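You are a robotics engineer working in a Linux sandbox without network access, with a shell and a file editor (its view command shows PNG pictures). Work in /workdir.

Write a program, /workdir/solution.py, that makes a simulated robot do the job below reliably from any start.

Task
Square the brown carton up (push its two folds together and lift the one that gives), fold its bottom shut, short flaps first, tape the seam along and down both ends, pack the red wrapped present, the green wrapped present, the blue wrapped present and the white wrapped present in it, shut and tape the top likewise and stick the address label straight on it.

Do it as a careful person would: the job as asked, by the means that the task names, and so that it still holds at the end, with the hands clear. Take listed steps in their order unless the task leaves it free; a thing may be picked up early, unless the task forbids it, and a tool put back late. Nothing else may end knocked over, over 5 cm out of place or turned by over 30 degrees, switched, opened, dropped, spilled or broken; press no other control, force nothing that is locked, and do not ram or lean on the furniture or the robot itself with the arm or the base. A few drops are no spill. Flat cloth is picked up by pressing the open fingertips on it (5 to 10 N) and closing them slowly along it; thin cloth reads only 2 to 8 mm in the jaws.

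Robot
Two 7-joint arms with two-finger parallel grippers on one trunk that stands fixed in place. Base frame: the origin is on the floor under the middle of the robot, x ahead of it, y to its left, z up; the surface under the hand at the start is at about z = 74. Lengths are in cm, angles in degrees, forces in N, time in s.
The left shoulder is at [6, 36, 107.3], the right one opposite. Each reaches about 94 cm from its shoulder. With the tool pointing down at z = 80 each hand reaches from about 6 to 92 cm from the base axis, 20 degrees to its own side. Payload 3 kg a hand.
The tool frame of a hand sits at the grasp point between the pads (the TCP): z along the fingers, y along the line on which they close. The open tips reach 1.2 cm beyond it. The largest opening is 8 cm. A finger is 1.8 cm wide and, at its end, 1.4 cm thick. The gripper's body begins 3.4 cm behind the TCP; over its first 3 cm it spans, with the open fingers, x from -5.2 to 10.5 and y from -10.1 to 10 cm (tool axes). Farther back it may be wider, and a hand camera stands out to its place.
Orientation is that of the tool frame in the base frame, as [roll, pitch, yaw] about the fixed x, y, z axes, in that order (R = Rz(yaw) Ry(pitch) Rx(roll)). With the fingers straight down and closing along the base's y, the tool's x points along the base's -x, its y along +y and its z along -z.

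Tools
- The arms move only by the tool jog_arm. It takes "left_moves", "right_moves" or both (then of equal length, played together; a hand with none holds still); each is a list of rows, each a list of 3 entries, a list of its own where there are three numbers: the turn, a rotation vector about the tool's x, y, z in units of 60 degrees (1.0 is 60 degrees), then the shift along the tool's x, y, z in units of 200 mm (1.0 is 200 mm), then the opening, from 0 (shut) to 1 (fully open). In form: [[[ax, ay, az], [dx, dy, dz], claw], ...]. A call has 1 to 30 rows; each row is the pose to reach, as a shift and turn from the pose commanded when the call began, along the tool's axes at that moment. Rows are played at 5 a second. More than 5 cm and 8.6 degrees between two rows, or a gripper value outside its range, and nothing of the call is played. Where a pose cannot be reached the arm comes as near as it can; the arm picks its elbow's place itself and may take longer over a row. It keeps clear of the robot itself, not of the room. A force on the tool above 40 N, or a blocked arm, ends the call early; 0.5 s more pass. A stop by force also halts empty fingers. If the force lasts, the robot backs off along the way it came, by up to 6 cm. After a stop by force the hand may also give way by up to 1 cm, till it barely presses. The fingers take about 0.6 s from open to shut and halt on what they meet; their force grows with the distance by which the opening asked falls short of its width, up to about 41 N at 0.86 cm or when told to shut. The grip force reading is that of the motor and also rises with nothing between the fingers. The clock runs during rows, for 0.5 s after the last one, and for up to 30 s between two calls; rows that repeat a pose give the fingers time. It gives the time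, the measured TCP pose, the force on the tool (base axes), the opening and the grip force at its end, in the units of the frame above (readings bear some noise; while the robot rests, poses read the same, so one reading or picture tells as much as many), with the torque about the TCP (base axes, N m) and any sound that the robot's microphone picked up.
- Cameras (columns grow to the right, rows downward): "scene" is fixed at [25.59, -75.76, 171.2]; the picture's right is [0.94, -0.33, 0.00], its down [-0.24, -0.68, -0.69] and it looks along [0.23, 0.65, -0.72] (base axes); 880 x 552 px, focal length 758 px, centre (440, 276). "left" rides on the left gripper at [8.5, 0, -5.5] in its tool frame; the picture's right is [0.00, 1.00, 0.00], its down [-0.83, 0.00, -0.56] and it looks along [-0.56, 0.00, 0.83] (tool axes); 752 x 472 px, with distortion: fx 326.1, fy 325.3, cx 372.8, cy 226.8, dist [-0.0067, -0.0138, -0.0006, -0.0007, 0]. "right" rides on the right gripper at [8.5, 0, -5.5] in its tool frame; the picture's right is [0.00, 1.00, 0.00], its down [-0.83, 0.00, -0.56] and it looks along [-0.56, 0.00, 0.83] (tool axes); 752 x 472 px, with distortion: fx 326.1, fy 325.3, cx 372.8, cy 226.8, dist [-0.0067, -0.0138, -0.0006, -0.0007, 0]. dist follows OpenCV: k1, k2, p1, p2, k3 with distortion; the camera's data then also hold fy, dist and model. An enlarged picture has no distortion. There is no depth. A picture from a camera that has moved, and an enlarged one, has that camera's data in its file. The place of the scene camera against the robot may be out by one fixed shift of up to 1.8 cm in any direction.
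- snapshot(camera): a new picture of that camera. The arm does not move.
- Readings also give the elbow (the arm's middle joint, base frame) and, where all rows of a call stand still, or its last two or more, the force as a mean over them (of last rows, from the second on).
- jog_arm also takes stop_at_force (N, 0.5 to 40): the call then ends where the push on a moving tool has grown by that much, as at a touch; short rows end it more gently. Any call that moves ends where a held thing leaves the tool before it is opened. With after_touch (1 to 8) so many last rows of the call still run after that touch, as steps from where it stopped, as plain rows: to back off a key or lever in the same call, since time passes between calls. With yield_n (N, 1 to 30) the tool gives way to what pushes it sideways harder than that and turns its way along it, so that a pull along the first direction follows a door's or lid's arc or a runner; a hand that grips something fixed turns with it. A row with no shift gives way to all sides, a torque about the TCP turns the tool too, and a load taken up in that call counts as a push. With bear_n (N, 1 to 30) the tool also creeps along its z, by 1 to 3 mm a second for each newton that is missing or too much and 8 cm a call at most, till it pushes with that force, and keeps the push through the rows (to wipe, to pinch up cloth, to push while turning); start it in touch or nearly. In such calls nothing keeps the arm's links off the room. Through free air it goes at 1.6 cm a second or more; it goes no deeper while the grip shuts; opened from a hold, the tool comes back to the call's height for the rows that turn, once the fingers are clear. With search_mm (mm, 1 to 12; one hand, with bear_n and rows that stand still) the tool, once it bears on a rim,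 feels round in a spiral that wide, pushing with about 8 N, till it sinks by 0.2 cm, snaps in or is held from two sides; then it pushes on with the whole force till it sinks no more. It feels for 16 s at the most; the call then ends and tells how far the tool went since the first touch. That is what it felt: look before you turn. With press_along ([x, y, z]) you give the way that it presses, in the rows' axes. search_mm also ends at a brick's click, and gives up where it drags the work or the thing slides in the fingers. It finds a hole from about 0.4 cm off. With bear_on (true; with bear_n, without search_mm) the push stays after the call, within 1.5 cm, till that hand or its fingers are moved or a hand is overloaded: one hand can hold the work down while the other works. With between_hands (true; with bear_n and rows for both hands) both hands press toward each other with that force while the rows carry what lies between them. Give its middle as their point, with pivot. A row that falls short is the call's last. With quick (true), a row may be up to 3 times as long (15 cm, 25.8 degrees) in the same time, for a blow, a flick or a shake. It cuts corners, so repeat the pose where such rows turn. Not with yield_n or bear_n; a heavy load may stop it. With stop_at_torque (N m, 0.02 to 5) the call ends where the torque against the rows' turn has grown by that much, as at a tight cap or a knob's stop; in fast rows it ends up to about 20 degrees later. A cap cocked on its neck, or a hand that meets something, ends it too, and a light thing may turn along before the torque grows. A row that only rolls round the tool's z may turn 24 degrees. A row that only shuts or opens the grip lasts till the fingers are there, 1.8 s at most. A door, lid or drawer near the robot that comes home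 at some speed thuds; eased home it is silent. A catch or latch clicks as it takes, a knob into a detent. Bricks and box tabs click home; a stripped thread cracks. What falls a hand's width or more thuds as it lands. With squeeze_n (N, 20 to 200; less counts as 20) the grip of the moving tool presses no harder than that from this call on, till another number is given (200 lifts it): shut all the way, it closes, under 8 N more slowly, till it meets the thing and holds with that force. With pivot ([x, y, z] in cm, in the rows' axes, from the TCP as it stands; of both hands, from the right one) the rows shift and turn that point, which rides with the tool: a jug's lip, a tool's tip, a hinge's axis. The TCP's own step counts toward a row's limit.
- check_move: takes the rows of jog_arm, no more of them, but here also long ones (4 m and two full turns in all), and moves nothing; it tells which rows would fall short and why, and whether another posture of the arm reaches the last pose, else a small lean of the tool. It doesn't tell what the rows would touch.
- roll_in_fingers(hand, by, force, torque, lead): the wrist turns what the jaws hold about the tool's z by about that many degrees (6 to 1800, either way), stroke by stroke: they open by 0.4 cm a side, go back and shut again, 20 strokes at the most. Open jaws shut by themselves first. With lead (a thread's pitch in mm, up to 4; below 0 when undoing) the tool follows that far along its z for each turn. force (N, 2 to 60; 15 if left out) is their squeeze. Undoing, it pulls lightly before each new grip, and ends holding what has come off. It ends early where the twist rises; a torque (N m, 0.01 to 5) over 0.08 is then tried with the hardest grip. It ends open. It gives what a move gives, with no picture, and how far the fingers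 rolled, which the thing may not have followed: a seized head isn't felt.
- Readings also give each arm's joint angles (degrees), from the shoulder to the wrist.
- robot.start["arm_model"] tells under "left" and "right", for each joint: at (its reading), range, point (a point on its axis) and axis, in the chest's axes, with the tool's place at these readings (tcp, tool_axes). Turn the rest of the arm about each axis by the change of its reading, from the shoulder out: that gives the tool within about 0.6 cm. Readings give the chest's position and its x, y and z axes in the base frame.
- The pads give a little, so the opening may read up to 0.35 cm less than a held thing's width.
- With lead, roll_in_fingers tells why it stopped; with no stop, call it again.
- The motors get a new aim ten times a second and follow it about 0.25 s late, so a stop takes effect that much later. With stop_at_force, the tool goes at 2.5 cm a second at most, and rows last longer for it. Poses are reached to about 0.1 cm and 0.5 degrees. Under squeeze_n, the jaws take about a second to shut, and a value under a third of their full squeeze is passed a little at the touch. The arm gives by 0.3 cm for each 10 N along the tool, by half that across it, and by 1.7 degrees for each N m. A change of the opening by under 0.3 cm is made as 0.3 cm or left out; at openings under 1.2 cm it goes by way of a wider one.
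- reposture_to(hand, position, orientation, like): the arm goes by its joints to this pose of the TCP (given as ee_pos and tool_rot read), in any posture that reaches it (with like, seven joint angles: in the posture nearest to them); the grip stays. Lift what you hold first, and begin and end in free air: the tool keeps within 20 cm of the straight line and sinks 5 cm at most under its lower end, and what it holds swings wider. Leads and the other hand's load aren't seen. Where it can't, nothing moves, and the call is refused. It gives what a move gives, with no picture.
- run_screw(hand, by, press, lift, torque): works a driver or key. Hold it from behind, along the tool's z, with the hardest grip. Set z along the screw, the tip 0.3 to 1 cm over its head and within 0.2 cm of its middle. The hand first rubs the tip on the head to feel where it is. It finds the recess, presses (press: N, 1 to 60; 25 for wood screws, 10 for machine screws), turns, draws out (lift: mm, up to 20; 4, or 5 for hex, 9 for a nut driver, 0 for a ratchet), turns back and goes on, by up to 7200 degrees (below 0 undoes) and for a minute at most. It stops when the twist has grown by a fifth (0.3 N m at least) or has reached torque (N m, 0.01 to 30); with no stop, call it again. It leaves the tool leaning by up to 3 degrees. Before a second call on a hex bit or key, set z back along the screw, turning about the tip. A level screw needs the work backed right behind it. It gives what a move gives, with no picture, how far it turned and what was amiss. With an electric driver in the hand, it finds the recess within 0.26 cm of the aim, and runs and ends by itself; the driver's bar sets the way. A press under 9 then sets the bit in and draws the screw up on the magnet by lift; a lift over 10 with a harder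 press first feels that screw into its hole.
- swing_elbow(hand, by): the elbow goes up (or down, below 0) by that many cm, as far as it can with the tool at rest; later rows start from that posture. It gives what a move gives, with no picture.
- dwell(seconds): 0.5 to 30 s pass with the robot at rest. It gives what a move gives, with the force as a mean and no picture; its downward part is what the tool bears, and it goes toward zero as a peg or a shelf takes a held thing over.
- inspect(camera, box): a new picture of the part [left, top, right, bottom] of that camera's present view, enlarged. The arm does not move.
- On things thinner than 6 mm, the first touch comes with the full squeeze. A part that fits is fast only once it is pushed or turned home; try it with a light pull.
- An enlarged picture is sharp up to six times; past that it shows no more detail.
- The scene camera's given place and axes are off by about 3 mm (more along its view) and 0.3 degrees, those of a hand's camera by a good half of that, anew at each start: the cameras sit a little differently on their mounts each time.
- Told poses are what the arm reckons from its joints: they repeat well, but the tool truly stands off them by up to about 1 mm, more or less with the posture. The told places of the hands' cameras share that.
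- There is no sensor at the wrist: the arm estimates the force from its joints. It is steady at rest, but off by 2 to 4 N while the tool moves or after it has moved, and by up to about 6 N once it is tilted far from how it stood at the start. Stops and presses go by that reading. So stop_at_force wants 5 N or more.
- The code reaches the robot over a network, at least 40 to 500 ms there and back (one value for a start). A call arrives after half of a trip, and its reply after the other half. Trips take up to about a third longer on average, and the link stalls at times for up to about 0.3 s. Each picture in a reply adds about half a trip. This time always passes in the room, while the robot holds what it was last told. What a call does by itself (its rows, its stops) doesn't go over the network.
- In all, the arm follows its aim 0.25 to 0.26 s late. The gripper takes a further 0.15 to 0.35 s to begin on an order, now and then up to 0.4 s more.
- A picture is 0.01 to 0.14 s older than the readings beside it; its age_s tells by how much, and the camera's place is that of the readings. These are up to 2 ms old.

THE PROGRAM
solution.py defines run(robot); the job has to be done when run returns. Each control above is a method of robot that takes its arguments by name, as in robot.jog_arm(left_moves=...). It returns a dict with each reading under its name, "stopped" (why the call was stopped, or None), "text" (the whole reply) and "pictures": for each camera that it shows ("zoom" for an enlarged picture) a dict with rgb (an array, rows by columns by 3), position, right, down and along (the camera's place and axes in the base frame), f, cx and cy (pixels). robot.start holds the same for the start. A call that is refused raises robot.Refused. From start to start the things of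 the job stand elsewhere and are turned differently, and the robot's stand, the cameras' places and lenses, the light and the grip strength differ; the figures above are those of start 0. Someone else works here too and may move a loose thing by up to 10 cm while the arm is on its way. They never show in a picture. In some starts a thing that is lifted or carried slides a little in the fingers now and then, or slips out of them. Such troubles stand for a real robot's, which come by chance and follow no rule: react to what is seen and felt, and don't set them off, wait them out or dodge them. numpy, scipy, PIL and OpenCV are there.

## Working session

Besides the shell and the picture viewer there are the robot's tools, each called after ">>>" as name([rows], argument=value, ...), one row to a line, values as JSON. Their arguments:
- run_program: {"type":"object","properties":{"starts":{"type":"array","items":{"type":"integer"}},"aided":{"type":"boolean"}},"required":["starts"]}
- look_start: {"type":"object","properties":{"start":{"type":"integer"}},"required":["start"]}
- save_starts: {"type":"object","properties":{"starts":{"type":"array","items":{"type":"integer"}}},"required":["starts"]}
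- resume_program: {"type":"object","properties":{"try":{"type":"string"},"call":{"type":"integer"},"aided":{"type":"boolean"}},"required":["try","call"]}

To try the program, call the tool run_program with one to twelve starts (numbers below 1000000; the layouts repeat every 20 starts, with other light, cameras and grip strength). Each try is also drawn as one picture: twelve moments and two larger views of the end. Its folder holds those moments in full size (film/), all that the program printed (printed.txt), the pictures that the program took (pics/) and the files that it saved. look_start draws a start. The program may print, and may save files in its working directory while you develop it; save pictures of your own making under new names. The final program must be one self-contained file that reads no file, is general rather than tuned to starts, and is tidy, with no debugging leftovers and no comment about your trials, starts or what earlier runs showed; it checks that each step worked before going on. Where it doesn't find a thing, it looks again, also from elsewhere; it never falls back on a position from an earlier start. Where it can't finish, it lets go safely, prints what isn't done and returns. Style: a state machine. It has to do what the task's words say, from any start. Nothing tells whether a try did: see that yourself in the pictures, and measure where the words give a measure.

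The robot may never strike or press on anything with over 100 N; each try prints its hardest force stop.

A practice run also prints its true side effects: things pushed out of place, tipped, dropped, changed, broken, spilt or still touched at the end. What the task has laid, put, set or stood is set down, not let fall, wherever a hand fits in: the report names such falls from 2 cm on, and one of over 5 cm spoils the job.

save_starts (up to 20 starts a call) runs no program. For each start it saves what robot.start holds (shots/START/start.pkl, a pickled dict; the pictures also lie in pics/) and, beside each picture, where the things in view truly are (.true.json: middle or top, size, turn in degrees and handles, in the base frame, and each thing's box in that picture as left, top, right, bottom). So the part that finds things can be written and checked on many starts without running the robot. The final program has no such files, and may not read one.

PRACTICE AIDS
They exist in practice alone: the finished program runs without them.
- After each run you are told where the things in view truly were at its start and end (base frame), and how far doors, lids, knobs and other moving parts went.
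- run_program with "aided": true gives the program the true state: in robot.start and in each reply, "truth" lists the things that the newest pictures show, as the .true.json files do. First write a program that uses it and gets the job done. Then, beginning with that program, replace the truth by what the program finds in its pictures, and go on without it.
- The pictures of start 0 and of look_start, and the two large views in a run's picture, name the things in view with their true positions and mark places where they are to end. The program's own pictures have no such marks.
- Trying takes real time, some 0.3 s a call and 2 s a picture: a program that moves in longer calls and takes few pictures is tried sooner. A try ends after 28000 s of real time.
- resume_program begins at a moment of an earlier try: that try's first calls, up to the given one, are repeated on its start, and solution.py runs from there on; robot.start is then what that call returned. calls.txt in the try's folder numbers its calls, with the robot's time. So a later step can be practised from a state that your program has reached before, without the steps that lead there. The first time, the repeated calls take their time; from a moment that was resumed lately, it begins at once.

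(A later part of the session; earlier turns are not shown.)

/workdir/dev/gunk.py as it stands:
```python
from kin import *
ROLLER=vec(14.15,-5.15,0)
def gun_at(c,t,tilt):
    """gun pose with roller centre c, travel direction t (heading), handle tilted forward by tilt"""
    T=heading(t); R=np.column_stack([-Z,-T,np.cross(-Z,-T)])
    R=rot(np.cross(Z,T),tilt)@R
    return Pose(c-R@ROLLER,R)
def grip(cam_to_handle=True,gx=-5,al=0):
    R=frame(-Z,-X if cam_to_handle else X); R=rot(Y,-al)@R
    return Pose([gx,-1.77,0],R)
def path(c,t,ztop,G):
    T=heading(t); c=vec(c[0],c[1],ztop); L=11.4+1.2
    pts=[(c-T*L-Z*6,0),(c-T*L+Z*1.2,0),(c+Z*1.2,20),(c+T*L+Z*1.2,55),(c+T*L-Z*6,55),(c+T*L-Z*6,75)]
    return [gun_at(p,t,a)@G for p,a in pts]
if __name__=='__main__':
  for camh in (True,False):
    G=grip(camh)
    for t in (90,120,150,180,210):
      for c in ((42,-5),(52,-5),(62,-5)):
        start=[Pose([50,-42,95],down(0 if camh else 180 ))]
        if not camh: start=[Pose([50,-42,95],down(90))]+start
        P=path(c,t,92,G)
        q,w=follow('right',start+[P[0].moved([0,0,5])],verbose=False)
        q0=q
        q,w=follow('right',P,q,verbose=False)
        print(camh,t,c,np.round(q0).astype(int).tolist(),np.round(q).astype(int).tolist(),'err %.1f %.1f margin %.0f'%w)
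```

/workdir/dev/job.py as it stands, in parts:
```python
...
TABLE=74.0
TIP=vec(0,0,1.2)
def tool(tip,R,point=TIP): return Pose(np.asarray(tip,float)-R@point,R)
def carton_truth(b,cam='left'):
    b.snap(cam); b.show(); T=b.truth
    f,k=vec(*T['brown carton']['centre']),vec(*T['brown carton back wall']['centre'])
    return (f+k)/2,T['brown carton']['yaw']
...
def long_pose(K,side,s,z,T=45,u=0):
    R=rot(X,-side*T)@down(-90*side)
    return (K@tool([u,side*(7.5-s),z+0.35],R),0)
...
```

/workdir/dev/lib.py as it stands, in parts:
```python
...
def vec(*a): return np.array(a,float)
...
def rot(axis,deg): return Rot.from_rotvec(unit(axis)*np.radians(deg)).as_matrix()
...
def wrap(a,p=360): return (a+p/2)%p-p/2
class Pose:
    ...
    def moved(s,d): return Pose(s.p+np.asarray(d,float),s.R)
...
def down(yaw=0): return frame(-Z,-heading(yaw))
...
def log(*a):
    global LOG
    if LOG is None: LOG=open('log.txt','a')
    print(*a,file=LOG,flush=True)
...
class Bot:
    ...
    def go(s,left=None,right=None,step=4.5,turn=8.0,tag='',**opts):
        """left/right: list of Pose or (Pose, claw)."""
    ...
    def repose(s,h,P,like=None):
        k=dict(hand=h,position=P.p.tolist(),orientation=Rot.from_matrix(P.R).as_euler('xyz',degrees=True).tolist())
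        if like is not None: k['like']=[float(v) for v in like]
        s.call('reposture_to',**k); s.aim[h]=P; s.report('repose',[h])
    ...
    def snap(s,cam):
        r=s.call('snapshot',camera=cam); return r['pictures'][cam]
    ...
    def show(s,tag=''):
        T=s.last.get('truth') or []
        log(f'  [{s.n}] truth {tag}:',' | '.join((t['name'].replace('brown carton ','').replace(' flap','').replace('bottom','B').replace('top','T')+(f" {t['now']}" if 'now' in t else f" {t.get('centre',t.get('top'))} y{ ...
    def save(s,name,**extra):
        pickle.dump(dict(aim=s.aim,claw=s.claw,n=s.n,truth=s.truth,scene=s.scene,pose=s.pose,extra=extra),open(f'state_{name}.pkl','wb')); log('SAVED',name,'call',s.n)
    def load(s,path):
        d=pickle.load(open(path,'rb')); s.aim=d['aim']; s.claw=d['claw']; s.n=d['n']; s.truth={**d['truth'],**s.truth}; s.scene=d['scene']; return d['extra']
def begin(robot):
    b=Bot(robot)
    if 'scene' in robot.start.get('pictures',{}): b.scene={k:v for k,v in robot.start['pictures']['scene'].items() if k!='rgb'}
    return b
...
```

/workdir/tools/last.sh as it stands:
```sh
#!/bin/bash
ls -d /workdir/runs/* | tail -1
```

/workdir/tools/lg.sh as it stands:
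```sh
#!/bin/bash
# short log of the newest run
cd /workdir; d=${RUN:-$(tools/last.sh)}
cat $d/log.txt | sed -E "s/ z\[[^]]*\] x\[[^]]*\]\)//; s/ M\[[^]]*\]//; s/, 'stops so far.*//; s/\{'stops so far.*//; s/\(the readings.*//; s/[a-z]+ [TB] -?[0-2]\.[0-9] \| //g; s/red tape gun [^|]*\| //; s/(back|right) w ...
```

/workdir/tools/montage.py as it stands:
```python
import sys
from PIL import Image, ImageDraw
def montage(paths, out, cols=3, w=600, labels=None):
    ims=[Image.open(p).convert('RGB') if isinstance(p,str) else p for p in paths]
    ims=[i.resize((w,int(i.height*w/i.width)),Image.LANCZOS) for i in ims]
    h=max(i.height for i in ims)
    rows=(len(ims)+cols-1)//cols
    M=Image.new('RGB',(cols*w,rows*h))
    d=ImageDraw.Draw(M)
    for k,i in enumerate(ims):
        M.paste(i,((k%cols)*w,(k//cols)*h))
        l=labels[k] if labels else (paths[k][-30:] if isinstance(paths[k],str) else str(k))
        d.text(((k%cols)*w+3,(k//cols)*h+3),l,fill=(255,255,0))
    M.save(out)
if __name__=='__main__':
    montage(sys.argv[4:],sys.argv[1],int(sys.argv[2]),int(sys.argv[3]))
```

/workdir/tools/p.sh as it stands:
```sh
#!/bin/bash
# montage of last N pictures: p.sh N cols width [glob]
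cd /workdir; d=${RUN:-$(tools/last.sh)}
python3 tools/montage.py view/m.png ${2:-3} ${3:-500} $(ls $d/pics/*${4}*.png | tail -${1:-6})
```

>>> resume_program(try="027_start10", call=136, aided=true)

```text
start 10: the program ran to its end; ended at 229 s after 13 calls; force stops 0; side effects: none; picture: runs/028_start10/film.png
truly, at the start (base frame, cm): brown carton middle [61.5, -6.0, 74.2], turned -90.0 degrees; wrapped present middle [60.8, 24.4, 76.5], turned -83.0 degrees; brown carton inside top [57.0, -6.0, 81.8], turned -90.0 degrees; wrapped present middle [61.4, 14.4, 76.7], turned -90.0 degrees; wrapped present middle [52.4, 23.8, 76.2], turned -88.0 degrees; wrapped present middle [53.0, 13.8, 76.4], turned -81.0 degrees; address label middle [75.4, 19.5, 81.5], turned -90.0 degrees; brown carton back bottom flap middle [52.6, -21.0, 75.1], turned to 0.0 degrees (shut 90.0, open 0.0); brown carton front bottom flap middle [52.6, -6.0, 74.2], turned to 0.0 degrees (shut 90.0, open 0.0); brown carton right bottom flap middle [53.0, -24.5, 74.4], turned to -0.0 degrees (shut 90.0, open 0.0); brown carton left bottom flap middle [53.0, -2.5, 74.8], turned to 0.0 degrees (shut 90.0, open 0.0); brown carton back wall middle [61.5, -21.0, 75.1], turned to 178.0 degrees (shut 90.0, open 0.0); present board middle [56.9, 19.1, 74.4], turned -86.0 degrees; brown carton right wall middle [61.5, -24.5, 74.4], turned to 2.0 degrees (shut 90.0, open 0.0); brown carton left wall middle [61.5, -2.5, 74.8], turned to 2.0 degrees (shut 90.0, open 0.0); brown carton back top flap middle [70.4, -21.0, 75.1], turned to 0.0 degrees (shut 90.0, open 0.0)
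truly, at the end (base frame, cm): brown carton middle [54.9, -1.7, 86.6], turned -165.0 degrees; wrapped present middle [60.8, 24.4, 76.5], turned -83.0 degrees; brown carton inside top [57.0, -9.1, 91.1], turned -165.0 degrees; wrapped present middle [61.4, 14.4, 76.7], turned -90.0 degrees; wrapped present middle [52.4, 23.8, 76.2], turned -88.0 degrees; wrapped present middle [53.0, 13.8, 76.4], turned -81.0 degrees; address label middle [75.4, 19.5, 81.5], turned -90.0 degrees; brown carton front bottom flap middle [56.0, -5.3, 91.7], turned to 90.0 degrees (shut 90.0, open 0.0); brown carton right bottom flap middle [49.6, -11.2, 91.3], turned to 89.7 degrees (shut 90.0, open 0.0); brown carton back bottom flap middle [57.4, -12.9, 91.7], turned to 90.0 degrees (shut 90.0, open 0.0); brown carton right wall middle [45.9, -12.1, 86.6], turned to 87.8 degrees (shut 90.0, open 0.0); brown carton left wall middle [67.5, -6.2, 86.6], turned to 87.8 degrees (shut 90.0, open 0.0); red tape gun middle [63.3, -43.1, 76.9], turned 9.0 degrees; brown carton back wall middle [58.5, -16.6, 86.6], turned to 92.2 degrees (shut 90.0, open 0.0); brown carton front top flap middle [55.0, -1.7, 77.8], turned to 1.2 degrees (shut 90.0, open 0.0); present board middle [56.9, 19.1, 74.4], turned -86.0 degrees
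truly, parts that move: brown carton back bottom flap turns from 90 (shut) to 0 (open) degrees: 0 at the start, 0 to 90 on the way, 90 at the end; brown carton front bottom flap turns from 90 (shut) to 0 (open) degrees: 0 at the start, 0 to 90 on the way, 90 at the end; brown carton right bottom flap turns from 90 (shut) to 0 (open) degrees: -0 at the start, -0 to 89.7 on the way, 89.7 at the end; brown carton left bottom flap turns from 90 (shut) to 0 (open) degrees: 0 at the start, 0 to 89.7 on the way, 89.7 at the end; brown carton back wall turns from 90 (shut) to 0 (open) degrees: 178 at the start, 92.2 to 178 on the way, 92.2 at the end; brown carton right wall turns from 90 (shut) to 0 (open) degrees: 2 at the start, 2 to 87.8 on the way, 87.8 at the end; brown carton left wall turns from 90 (shut) to 0 (open) degrees: 2 at the start, 2 to 87.8 on the way, 87.8 at the end; brown carton back top flap turns from 90 (shut) to 0 (open) degrees: 0 at the start, 0 to 2.1 on the way, 1.4 at the end
```

```bash
cd /workdir && tools/lg.sh; tools/p.sh 4 2 700
```

```text
    r P([58.92,-45.54,101.96] err [0.08,0.09,0.06] 0.4 F[-0.6,0.6,-5.7] o2.18 g34.0 q[-51,2,41,124,-2,54,-18]
    r P([58.87,-45.55,78.84] err [0.03,0.08,-0.06] 0.2 F[0.4,-0.9,-5.1] o2.18 g33.4 q[-41,32,28,127,-32,28,3]
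    r P([58.86,-45.62,77.12] err [0.02,0.01,0.22] 0.6 F[1.9,1.0,1.2] o2.18 g34.1 q[-41,35,27,126,-35,26,5]
#140 t=212.7 grip 
    r P([58.79,-45.6,77.11] err [-0.05,0.03,0.21] 0.8 F[2.4,0.0,0.8] o6.01 g0.0 q[-41,34,27,127,-35,25,5]
    r P([58.84,-45.66,98.72] err [0.0,-0.03,-0.18] 0.1 F[2.6,-0.6,-0.7] o6.01 g0.1 q[-54,6,44,127,-5,50,-16]
    l P([50.09,10.04,111.95] err [0.09,0.04,-0.05] 0.1 F[-1.0,0.4,1.0] o4.95 g0.1 q[-49,-28,69,119,28,74,9]
    r P([72.72,-8.29,100.46] err [-0.02,0.03,-0.03] 0.2 F[-0.5,-0.4,-0.6] o6.01 g0.2 q[-10,60,61,58,-38,92,-125]
    r P([60.01,-30.03,107.99] err [0.01,-0.03,-0.01] 0.2 F[3.0,0.8,0.5] o6.01 g0.1 q[-85,14,96,118,-16,64,-72]
    r P([44.99,-44.99,104.95] err [-0.01,0.01,-0.05] 0.3 F[0.8,0.8,0.8] o6.01 g0.0 q[-141,37,132,146,-30,64,11]
  [149] truth : left wall 87.8 | back B 90.0 | front B 90.0 | left B 89.7 | right B 89.7 | C [54.9,-1.7,86.6] y-165.0 t90
SAVED j call 149
```

View /workdir/view/m.png

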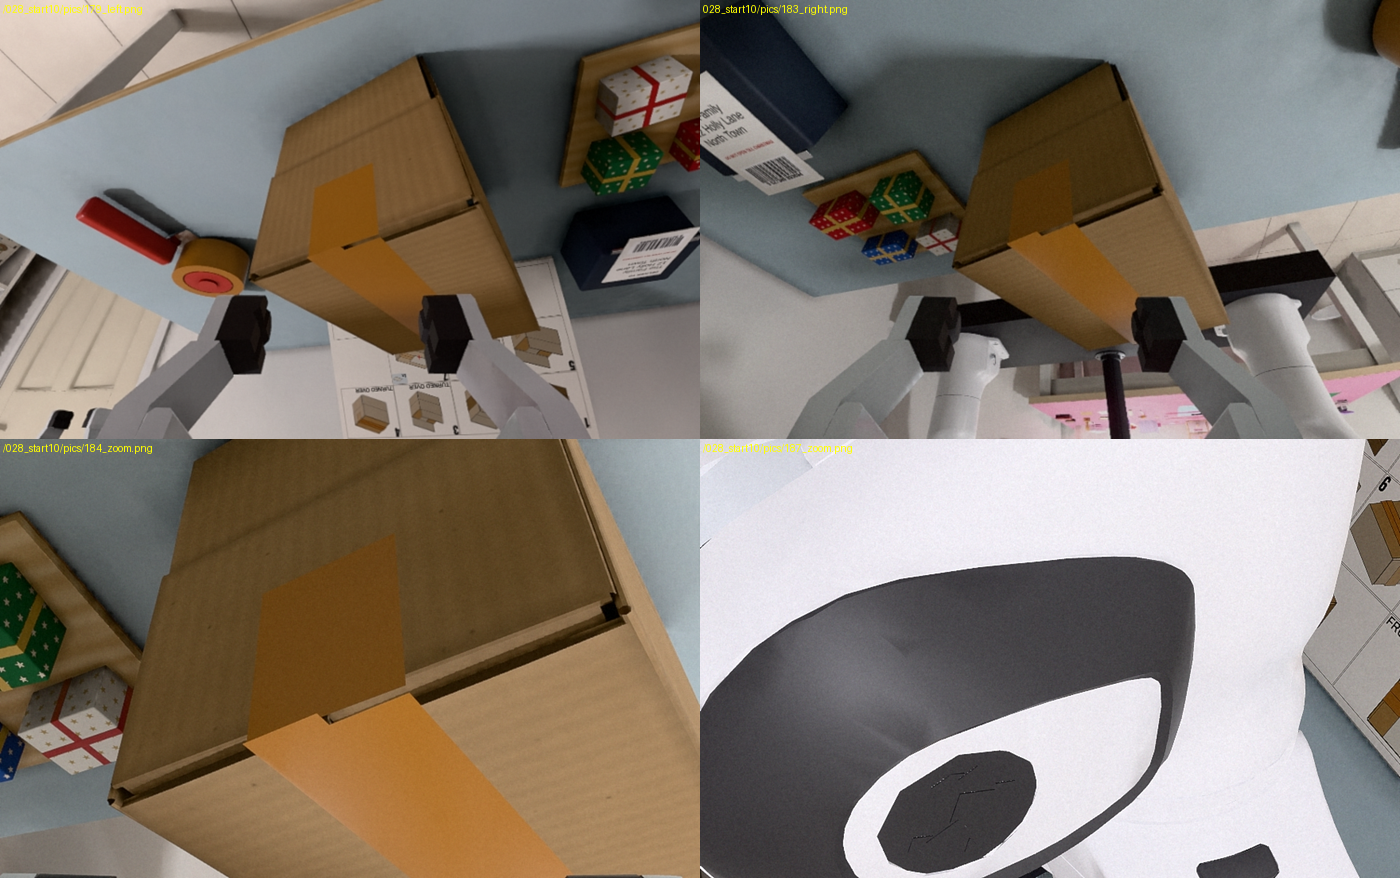

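```bash
cd /workdir
cat >> dev/job.py <<'E'
def squeeze_pose(C,side,tilt,gap,c=8):
    """C: frame on the turning axis, turning with the carton; fingertips gap outside the long wall"""
    R=rot(X,-side*(90-tilt))@down(-90*side)
    return (C@tool([0,side*(7.9+gap),0.9*(1-np.clip(tilt/5,-1,1))*0-0.0],R,TIP)).moved(C.R@vec(0,side*0.9*abs(np.sin(np.radians(tilt))),0)),c
def flip(b,centre,H,top=91.9,zg=84.5):
    C=lambda z,a: Pose([centre[0],centre[1],z],rot(Z,H)@rot(Y,a))
    def both(*a,**k): return b.go(**{h:[squeeze_pose(C(z,t),s,30*np.cos(np.radians(t)),g) for z,t,g in a] for h,s in (('left',1),('right',-1))},**k)
    both((zg+14,0,4)); both((zg,0,2),step=3); both((zg,0,0.3),(zg,0,-0.4),step=0.3)
    both((92.5,0,-0.4),step=2)
    both(*[(92.5,a,-0.4) for a in np.linspace(0,90,16)[1:]]); b.snap('left'); b.show('90')
    both(*[(92.5,a,-0.4) for a in np.linspace(90,180,16)[1:]])
    zf=TABLE+top-zg
    both((zf+1.5,180,-0.4),step=2); both((zf,180,-0.4),step=0.4); both((zf,180,2),step=0.5); both((zf+14,180,6))
def splay_pose(K,side,a,r=6,T=10):
    t=np.radians(a); m=vec(np.cos(t),-np.sin(t)); e=0.9*vec(np.cos(np.radians(T)),np.sin(np.radians(T)))
    corner=r*vec(np.sin(t),np.cos(t))
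    return long_pose(K,side,*(corner+e*np.clip(m@e*3,-1,1)),T=T)
def splay_long(b,K):
    def both(f,*a,**k): return b.go(**{h:[f(K,e,*x) for x in a] for h,e in (('left',1),('right',-1))},**k)
    both(long_pose,(2,11,15)); both(long_pose,(2,5.5,15),step=2)
    both(splay_pose,*[(a,) for a in np.linspace(0,-60,11)]); b.snap('left'); b.show('60')
    both(splay_pose,*[(a,) for a in np.linspace(-60,-125,11)[1:]]); b.snap('left'); b.show('125')
    both(splay_pose,(-100,),(-75,),(-50,),step=1.5); both(long_pose,(-5,14,10)); b.snap('left'); b.show('rest')
E
cat > solution.py <<'E'
import sys; sys.path.insert(0,'/workdir/dev')
from job import *
def run(robot):
    b=begin(robot); e=b.load('/workdir/runs/028_start10/state_j.pkl')
    b.repose('right',Pose([55,-35,108],down(105)),[0,10,0,115,0,55,-100])
    b.repose('left',Pose([52,15,108],down(-75)),[0,10,20,115,0,55,-70])
    flip(b,(56.7,-9.15),15); b.save('k')
    b.go(left=Pose([55,5,106],down(-75)),right=Pose([58,-28,106],down(105)))
    c,yaw=carton_truth(b); log(c,yaw); K=Pose([c[0],c[1],c[2]+4.7],rot(Z,wrap(yaw-15,180)+15)); b.save('l',K=K)
    splay_long(b,K); b.save('m',K=K)
E
```

```text
(no output)
```

>>> resume_program(try="028_start10", call=149, aided=true)

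```text
start 10: the program crashed; ended at 268 s after 14 calls; force stops 1, the hardest at 93 N; side effects: none; picture: runs/029_start10/film.png
truly, at the start (base frame, cm): brown carton middle [61.5, -6.0, 74.2], turned -90.0 degrees; wrapped present middle [60.8, 24.4, 76.5], turned -83.0 degrees; brown carton inside top [57.0, -6.0, 81.8], turned -90.0 degrees; wrapped present middle [61.4, 14.4, 76.7], turned -90.0 degrees; wrapped present middle [52.4, 23.8, 76.2], turned -88.0 degrees; wrapped present middle [53.0, 13.8, 76.4], turned -81.0 degrees; address label middle [75.4, 19.5, 81.5], turned -90.0 degrees; brown carton back bottom flap middle [52.6, -21.0, 75.1], turned to 0.0 degrees (shut 90.0, open 0.0); brown carton front bottom flap middle [52.6, -6.0, 74.2], turned to 0.0 degrees (shut 90.0, open 0.0); brown carton right bottom flap middle [53.0, -24.5, 74.4], turned to -0.0 degrees (shut 90.0, open 0.0); brown carton left bottom flap middle [53.0, -2.5, 74.8], turned to 0.0 degrees (shut 90.0, open 0.0); brown carton back wall middle [61.5, -21.0, 75.1], turned to 178.0 degrees (shut 90.0, open 0.0); present board middle [56.9, 19.1, 74.4], turned -86.0 degrees; brown carton right wall middle [61.5, -24.5, 74.4], turned to 2.0 degrees (shut 90.0, open 0.0); brown carton left wall middle [61.5, -2.5, 74.8], turned to 2.0 degrees (shut 90.0, open 0.0); brown carton back top flap middle [70.4, -21.0, 75.1], turned to 0.0 degrees (shut 90.0, open 0.0)
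truly, at the end (base frame, cm): brown carton middle [47.3, -3.7, 86.6], turned -165.0 degrees; wrapped present middle [60.8, 24.4, 76.5], turned -83.0 degrees; brown carton inside top [49.3, -11.1, 91.1], turned -165.0 degrees; wrapped present middle [61.4, 14.4, 76.7], turned -90.0 degrees; wrapped present middle [52.4, 23.8, 76.2], turned -88.0 degrees; wrapped present middle [53.0, 13.8, 76.4], turned -81.0 degrees; address label middle [75.4, 19.5, 81.5], turned -90.0 degrees; brown carton front bottom flap middle [48.3, -7.4, 91.7], turned to 89.9 degrees (shut 90.0, open 0.0); brown carton back bottom flap middle [49.8, -15.0, 91.7], turned to 89.9 degrees (shut 90.0, open 0.0); brown carton left bottom flap middle [56.1, -9.2, 91.3], turned to 89.7 degrees (shut 90.0, open 0.0); brown carton back wall middle [50.8, -18.7, 86.6], turned to 92.2 degrees (shut 90.0, open 0.0); brown carton left wall middle [59.9, -8.3, 86.6], turned to 87.8 degrees (shut 90.0, open 0.0); brown carton right bottom flap middle [42.0, -13.3, 91.3], turned to 89.7 degrees (shut 90.0, open 0.0); brown carton back top flap middle [50.8, -18.7, 77.8], turned to 0.2 degrees (shut 90.0, open 0.0); brown carton front top flap middle [47.3, -3.8, 77.8], turned to 0.6 degrees (shut 90.0, open 0.0); brown carton left top flap middle [59.9, -8.3, 78.2], turned to -0.7 degrees (shut 90.0, open 0.0)
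truly, parts that move: brown carton back bottom flap turns from 90 (shut) to 0 (open) degrees: 0 at the start, 0 to 90 on the way, 89.9 at the end; brown carton front bottom flap turns from 90 (shut) to 0 (open) degrees: 0 at the start, 0 to 90 on the way, 89.9 at the end; brown carton right bottom flap turns from 90 (shut) to 0 (open) degrees: -0 at the start, -0 to 89.7 on the way, 89.7 at the end; brown carton left bottom flap turns from 90 (shut) to 0 (open) degrees: 0 at the start, 0 to 89.7 on the way, 89.7 at the end; brown carton back wall turns from 90 (shut) to 0 (open) degrees: 178 at the start, 92.2 to 178 on the way, 92.2 at the end; brown carton right wall turns from 90 (shut) to 0 (open) degrees: 2 at the start, 2 to 87.8 on the way, 87.8 at the end; brown carton left wall turns from 90 (shut) to 0 (open) degrees: 2 at the start, 2 to 87.8 on the way, 87.8 at the end; brown carton back top flap turns from 90 (shut) to 0 (open) degrees: 0 at the start, 0 to 0.2 on the way, 0.2 at the end
Traceback (most recent call last):
  File "solution.py", line 8, in run
    b.go(left=Pose([55,5,106],down(-75)),right=Pose([58,-28,106],down(105)))
    ~~~~^^^^^^^^^^^^^^^^^^^^^^^^^^^^^^^^^^^^^^^^^^^^^^^^^^^^^^^^^^^^^^^^^^^^
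  File "/workdir/dev/lib.py", line 93, in go
    if short and s.strict: raise Short(tag)
                           ^^^^^^^^^^^^^^^^
lib.Short
```

```bash
cd /workdir && tools/lg.sh; tools/p.sh 4 2 560
```

```text
#150 t=234.4 repose 
    r P([55.01,-34.97,108.03] err [0.01,0.03,0.03] 0.2 F[2.4,1.3,-0.8] o6.01 g0.0 q[0,-10,1,129,0,62,-104]
#151 t=236.8 repose 
    l P([52.02,15.02,108.02] err [0.02,0.02,0.02] 0.3 F[-1.8,-1.6,0.1] o4.95 g0.0 q[7,-8,17,126,3,61,-53]
    l P([53.21,3.8,99.07] err [-0.02,0.02,-0.03] 0.1 F[-3.2,-1.5,2.5] o8.0 g0.1 q[16,4,12,135,100,40,-132]
    r P([60.11,-22.03,99.07] err [-0.06,0.05,-0.03] 0.2 F[1.7,-1.7,-0.8] o8.0 g0.0 q[-2,19,0,114,57,81,-134]
    l P([53.7,1.84,85.08] err [-0.05,-0.01,-0.02] 0.1 F[-3.6,-2.2,0.3] o8.0 g0.0 q[17,25,11,128,114,41,-154]
    r P([59.62,-20.17,85.07] err [-0.03,-0.02,-0.03] 0.2 F[1.3,0.5,-1.8] o8.0 g0.1 q[-2,34,3,113,60,72,-145]
    l P([54.39,-0.14,85.03] err [0.02,0.33,-0.07] 0.1 F[-7.0,5.2,0.1] o8.0 g0.0 q[19,27,12,125,115,39,-153]
    r P([59.21,-18.24,85.16] err [0.18,-0.41,0.06] 0.2 F[3.4,-8.5,-2.3] o8.0 g0.1 q[1,33,2,114,62,70,-145]
    l P([54.41,-0.46,93.05] err [0.04,0.01,-0.05] 0.1 F[-3.9,-3.4,0.5] o8.0 g0.2 q[19,16,13,128,108,36,-141]
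    r P([58.99,-17.76,92.99] err [-0.04,0.07,-0.11] 0.3 F[1.2,-0.4,-3.3] o8.0 g0.1 q[1,23,2,116,61,74,-138]
    l P([54.45,-0.41,92.58] err [0.0,0.34,0.08] 0.4 F[-5.8,0.5,5.1] o7.96 g0.0 q[5,26,19,131,122,69,-74]
    r P([59.14,-17.92,92.64] err [0.19,-0.37,0.14] 0.7 F[6.0,-6.9,-0.1] o7.96 g0.0 q[-4,37,0,109,74,99,-57]
  [157] truth 90: back B 89.9 | front B 90.0 | C [52.8,-2.3,86.6] y-165.0 t90
    l P([54.33,-0.21,93.11] err [-0.04,0.26,0.01] 0.6 F[-5.5,2.9,-0.1] o8.0 g0.0 q[-2,19,34,127,105,31,37]
    r P([59.18,-18.2,93.12] err [0.15,-0.37,0.02] 0.5 F[3.6,-7.8,-2.7] o8.0 g0.0 q[7,24,-5,116,62,76,40]
#159 t=254.8  {'stopped': 'stopped in row 3 (left hand): the force on the tool passed its limit at 93 N 
    l P([54.34,-0.28,91.51] err [-0.03,0.19,8.01] 0.8 F[-5.3,-1.6,1.5] o8.0 g0.2 q[-1,21,34,127,106,32,35]
    r P([59.2,-18.22,91.63] err [0.17,-0.39,8.13] 0.8 F[1.1,-2.3,-0.3] o8.0 g0.0 q[7,26,-4,115,62,76,39]
    l P([54.32,-0.14,81.93] err [-0.05,0.33,-0.07] 0.4 F[-5.3,3.7,3.1] o8.0 g0.0 q[2,35,29,122,114,32,19]
    r P([59.13,-18.21,82.04] err [0.1,-0.38,0.04] 0.1 F[3.1,-6.5,0.0] o8.0 g0.0 q[6,37,-3,112,66,72,32]
    l P([53.76,1.93,81.98] err [0.01,0.08,-0.02] 0.1 F[-2.3,-0.5,2.2] o8.0 g0.0 q[0,33,29,125,113,34,18]
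    r P([59.61,-20.17,82.01] err [-0.04,-0.02,0.01] 0.3 F[0.8,1.2,-1.6] o8.0 g0.1 q[4,38,-4,111,64,73,32]
    l P([52.64,5.75,96.04] err [-0.08,0.04,0.04] 0.7 F[-3.7,-3.2,-1.4] o8.0 g0.0 q[-6,7,32,137,102,39,42]
    r P([60.58,-24.11,96.01] err [-0.1,-0.1,0.01] 0.4 F[1.8,-1.6,-3.6] o8.0 g0.2 q[2,23,-6,112,58,83,42]
SAVED k call 162
#163 t=268.2  {'right hand out of reach,approached as far as the arm can': 'row 12 (row 12: joint 7 at its end (1 is at the shoulder); short by 0.3 cm and 4.0 degrees)'
    l P([53.81,5.37,101.28] err [-1.19,0.37,-4.72] 85.8 F[-1.8,0.4,-0.2] o8.0 g0.0 q[63,12,-27,113,165,-18,79]
    r P([59.23,-26.02,100.96] err [1.23,1.98,-5.04] 90.2 F[1.8,-1.5,-1.4] o8.0 g0.2 q[96,38,-99,137,92,66,119]
```

```bash
cd /workdir; ls; ls dev runs
```

```text
dev
pics
runs
shots
solution.py
start0
tools
view
dev:
__pycache__
cam.py
gunk.py
job.py
kin.py
lib.py

runs:
002_start0
003_start10
004_start10
005_start10
006_start10
007_start10
008_start10
009_start10
010_start10
011_start10
012_start10
013_start10
014_start10
015_start10
016_start10
017_start10
018_start10
019_start10
020_start10
021_start10
022_start10
023_start10
024_start10
025_start10
026_start10
027_start10
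028_start10
029_start10
```

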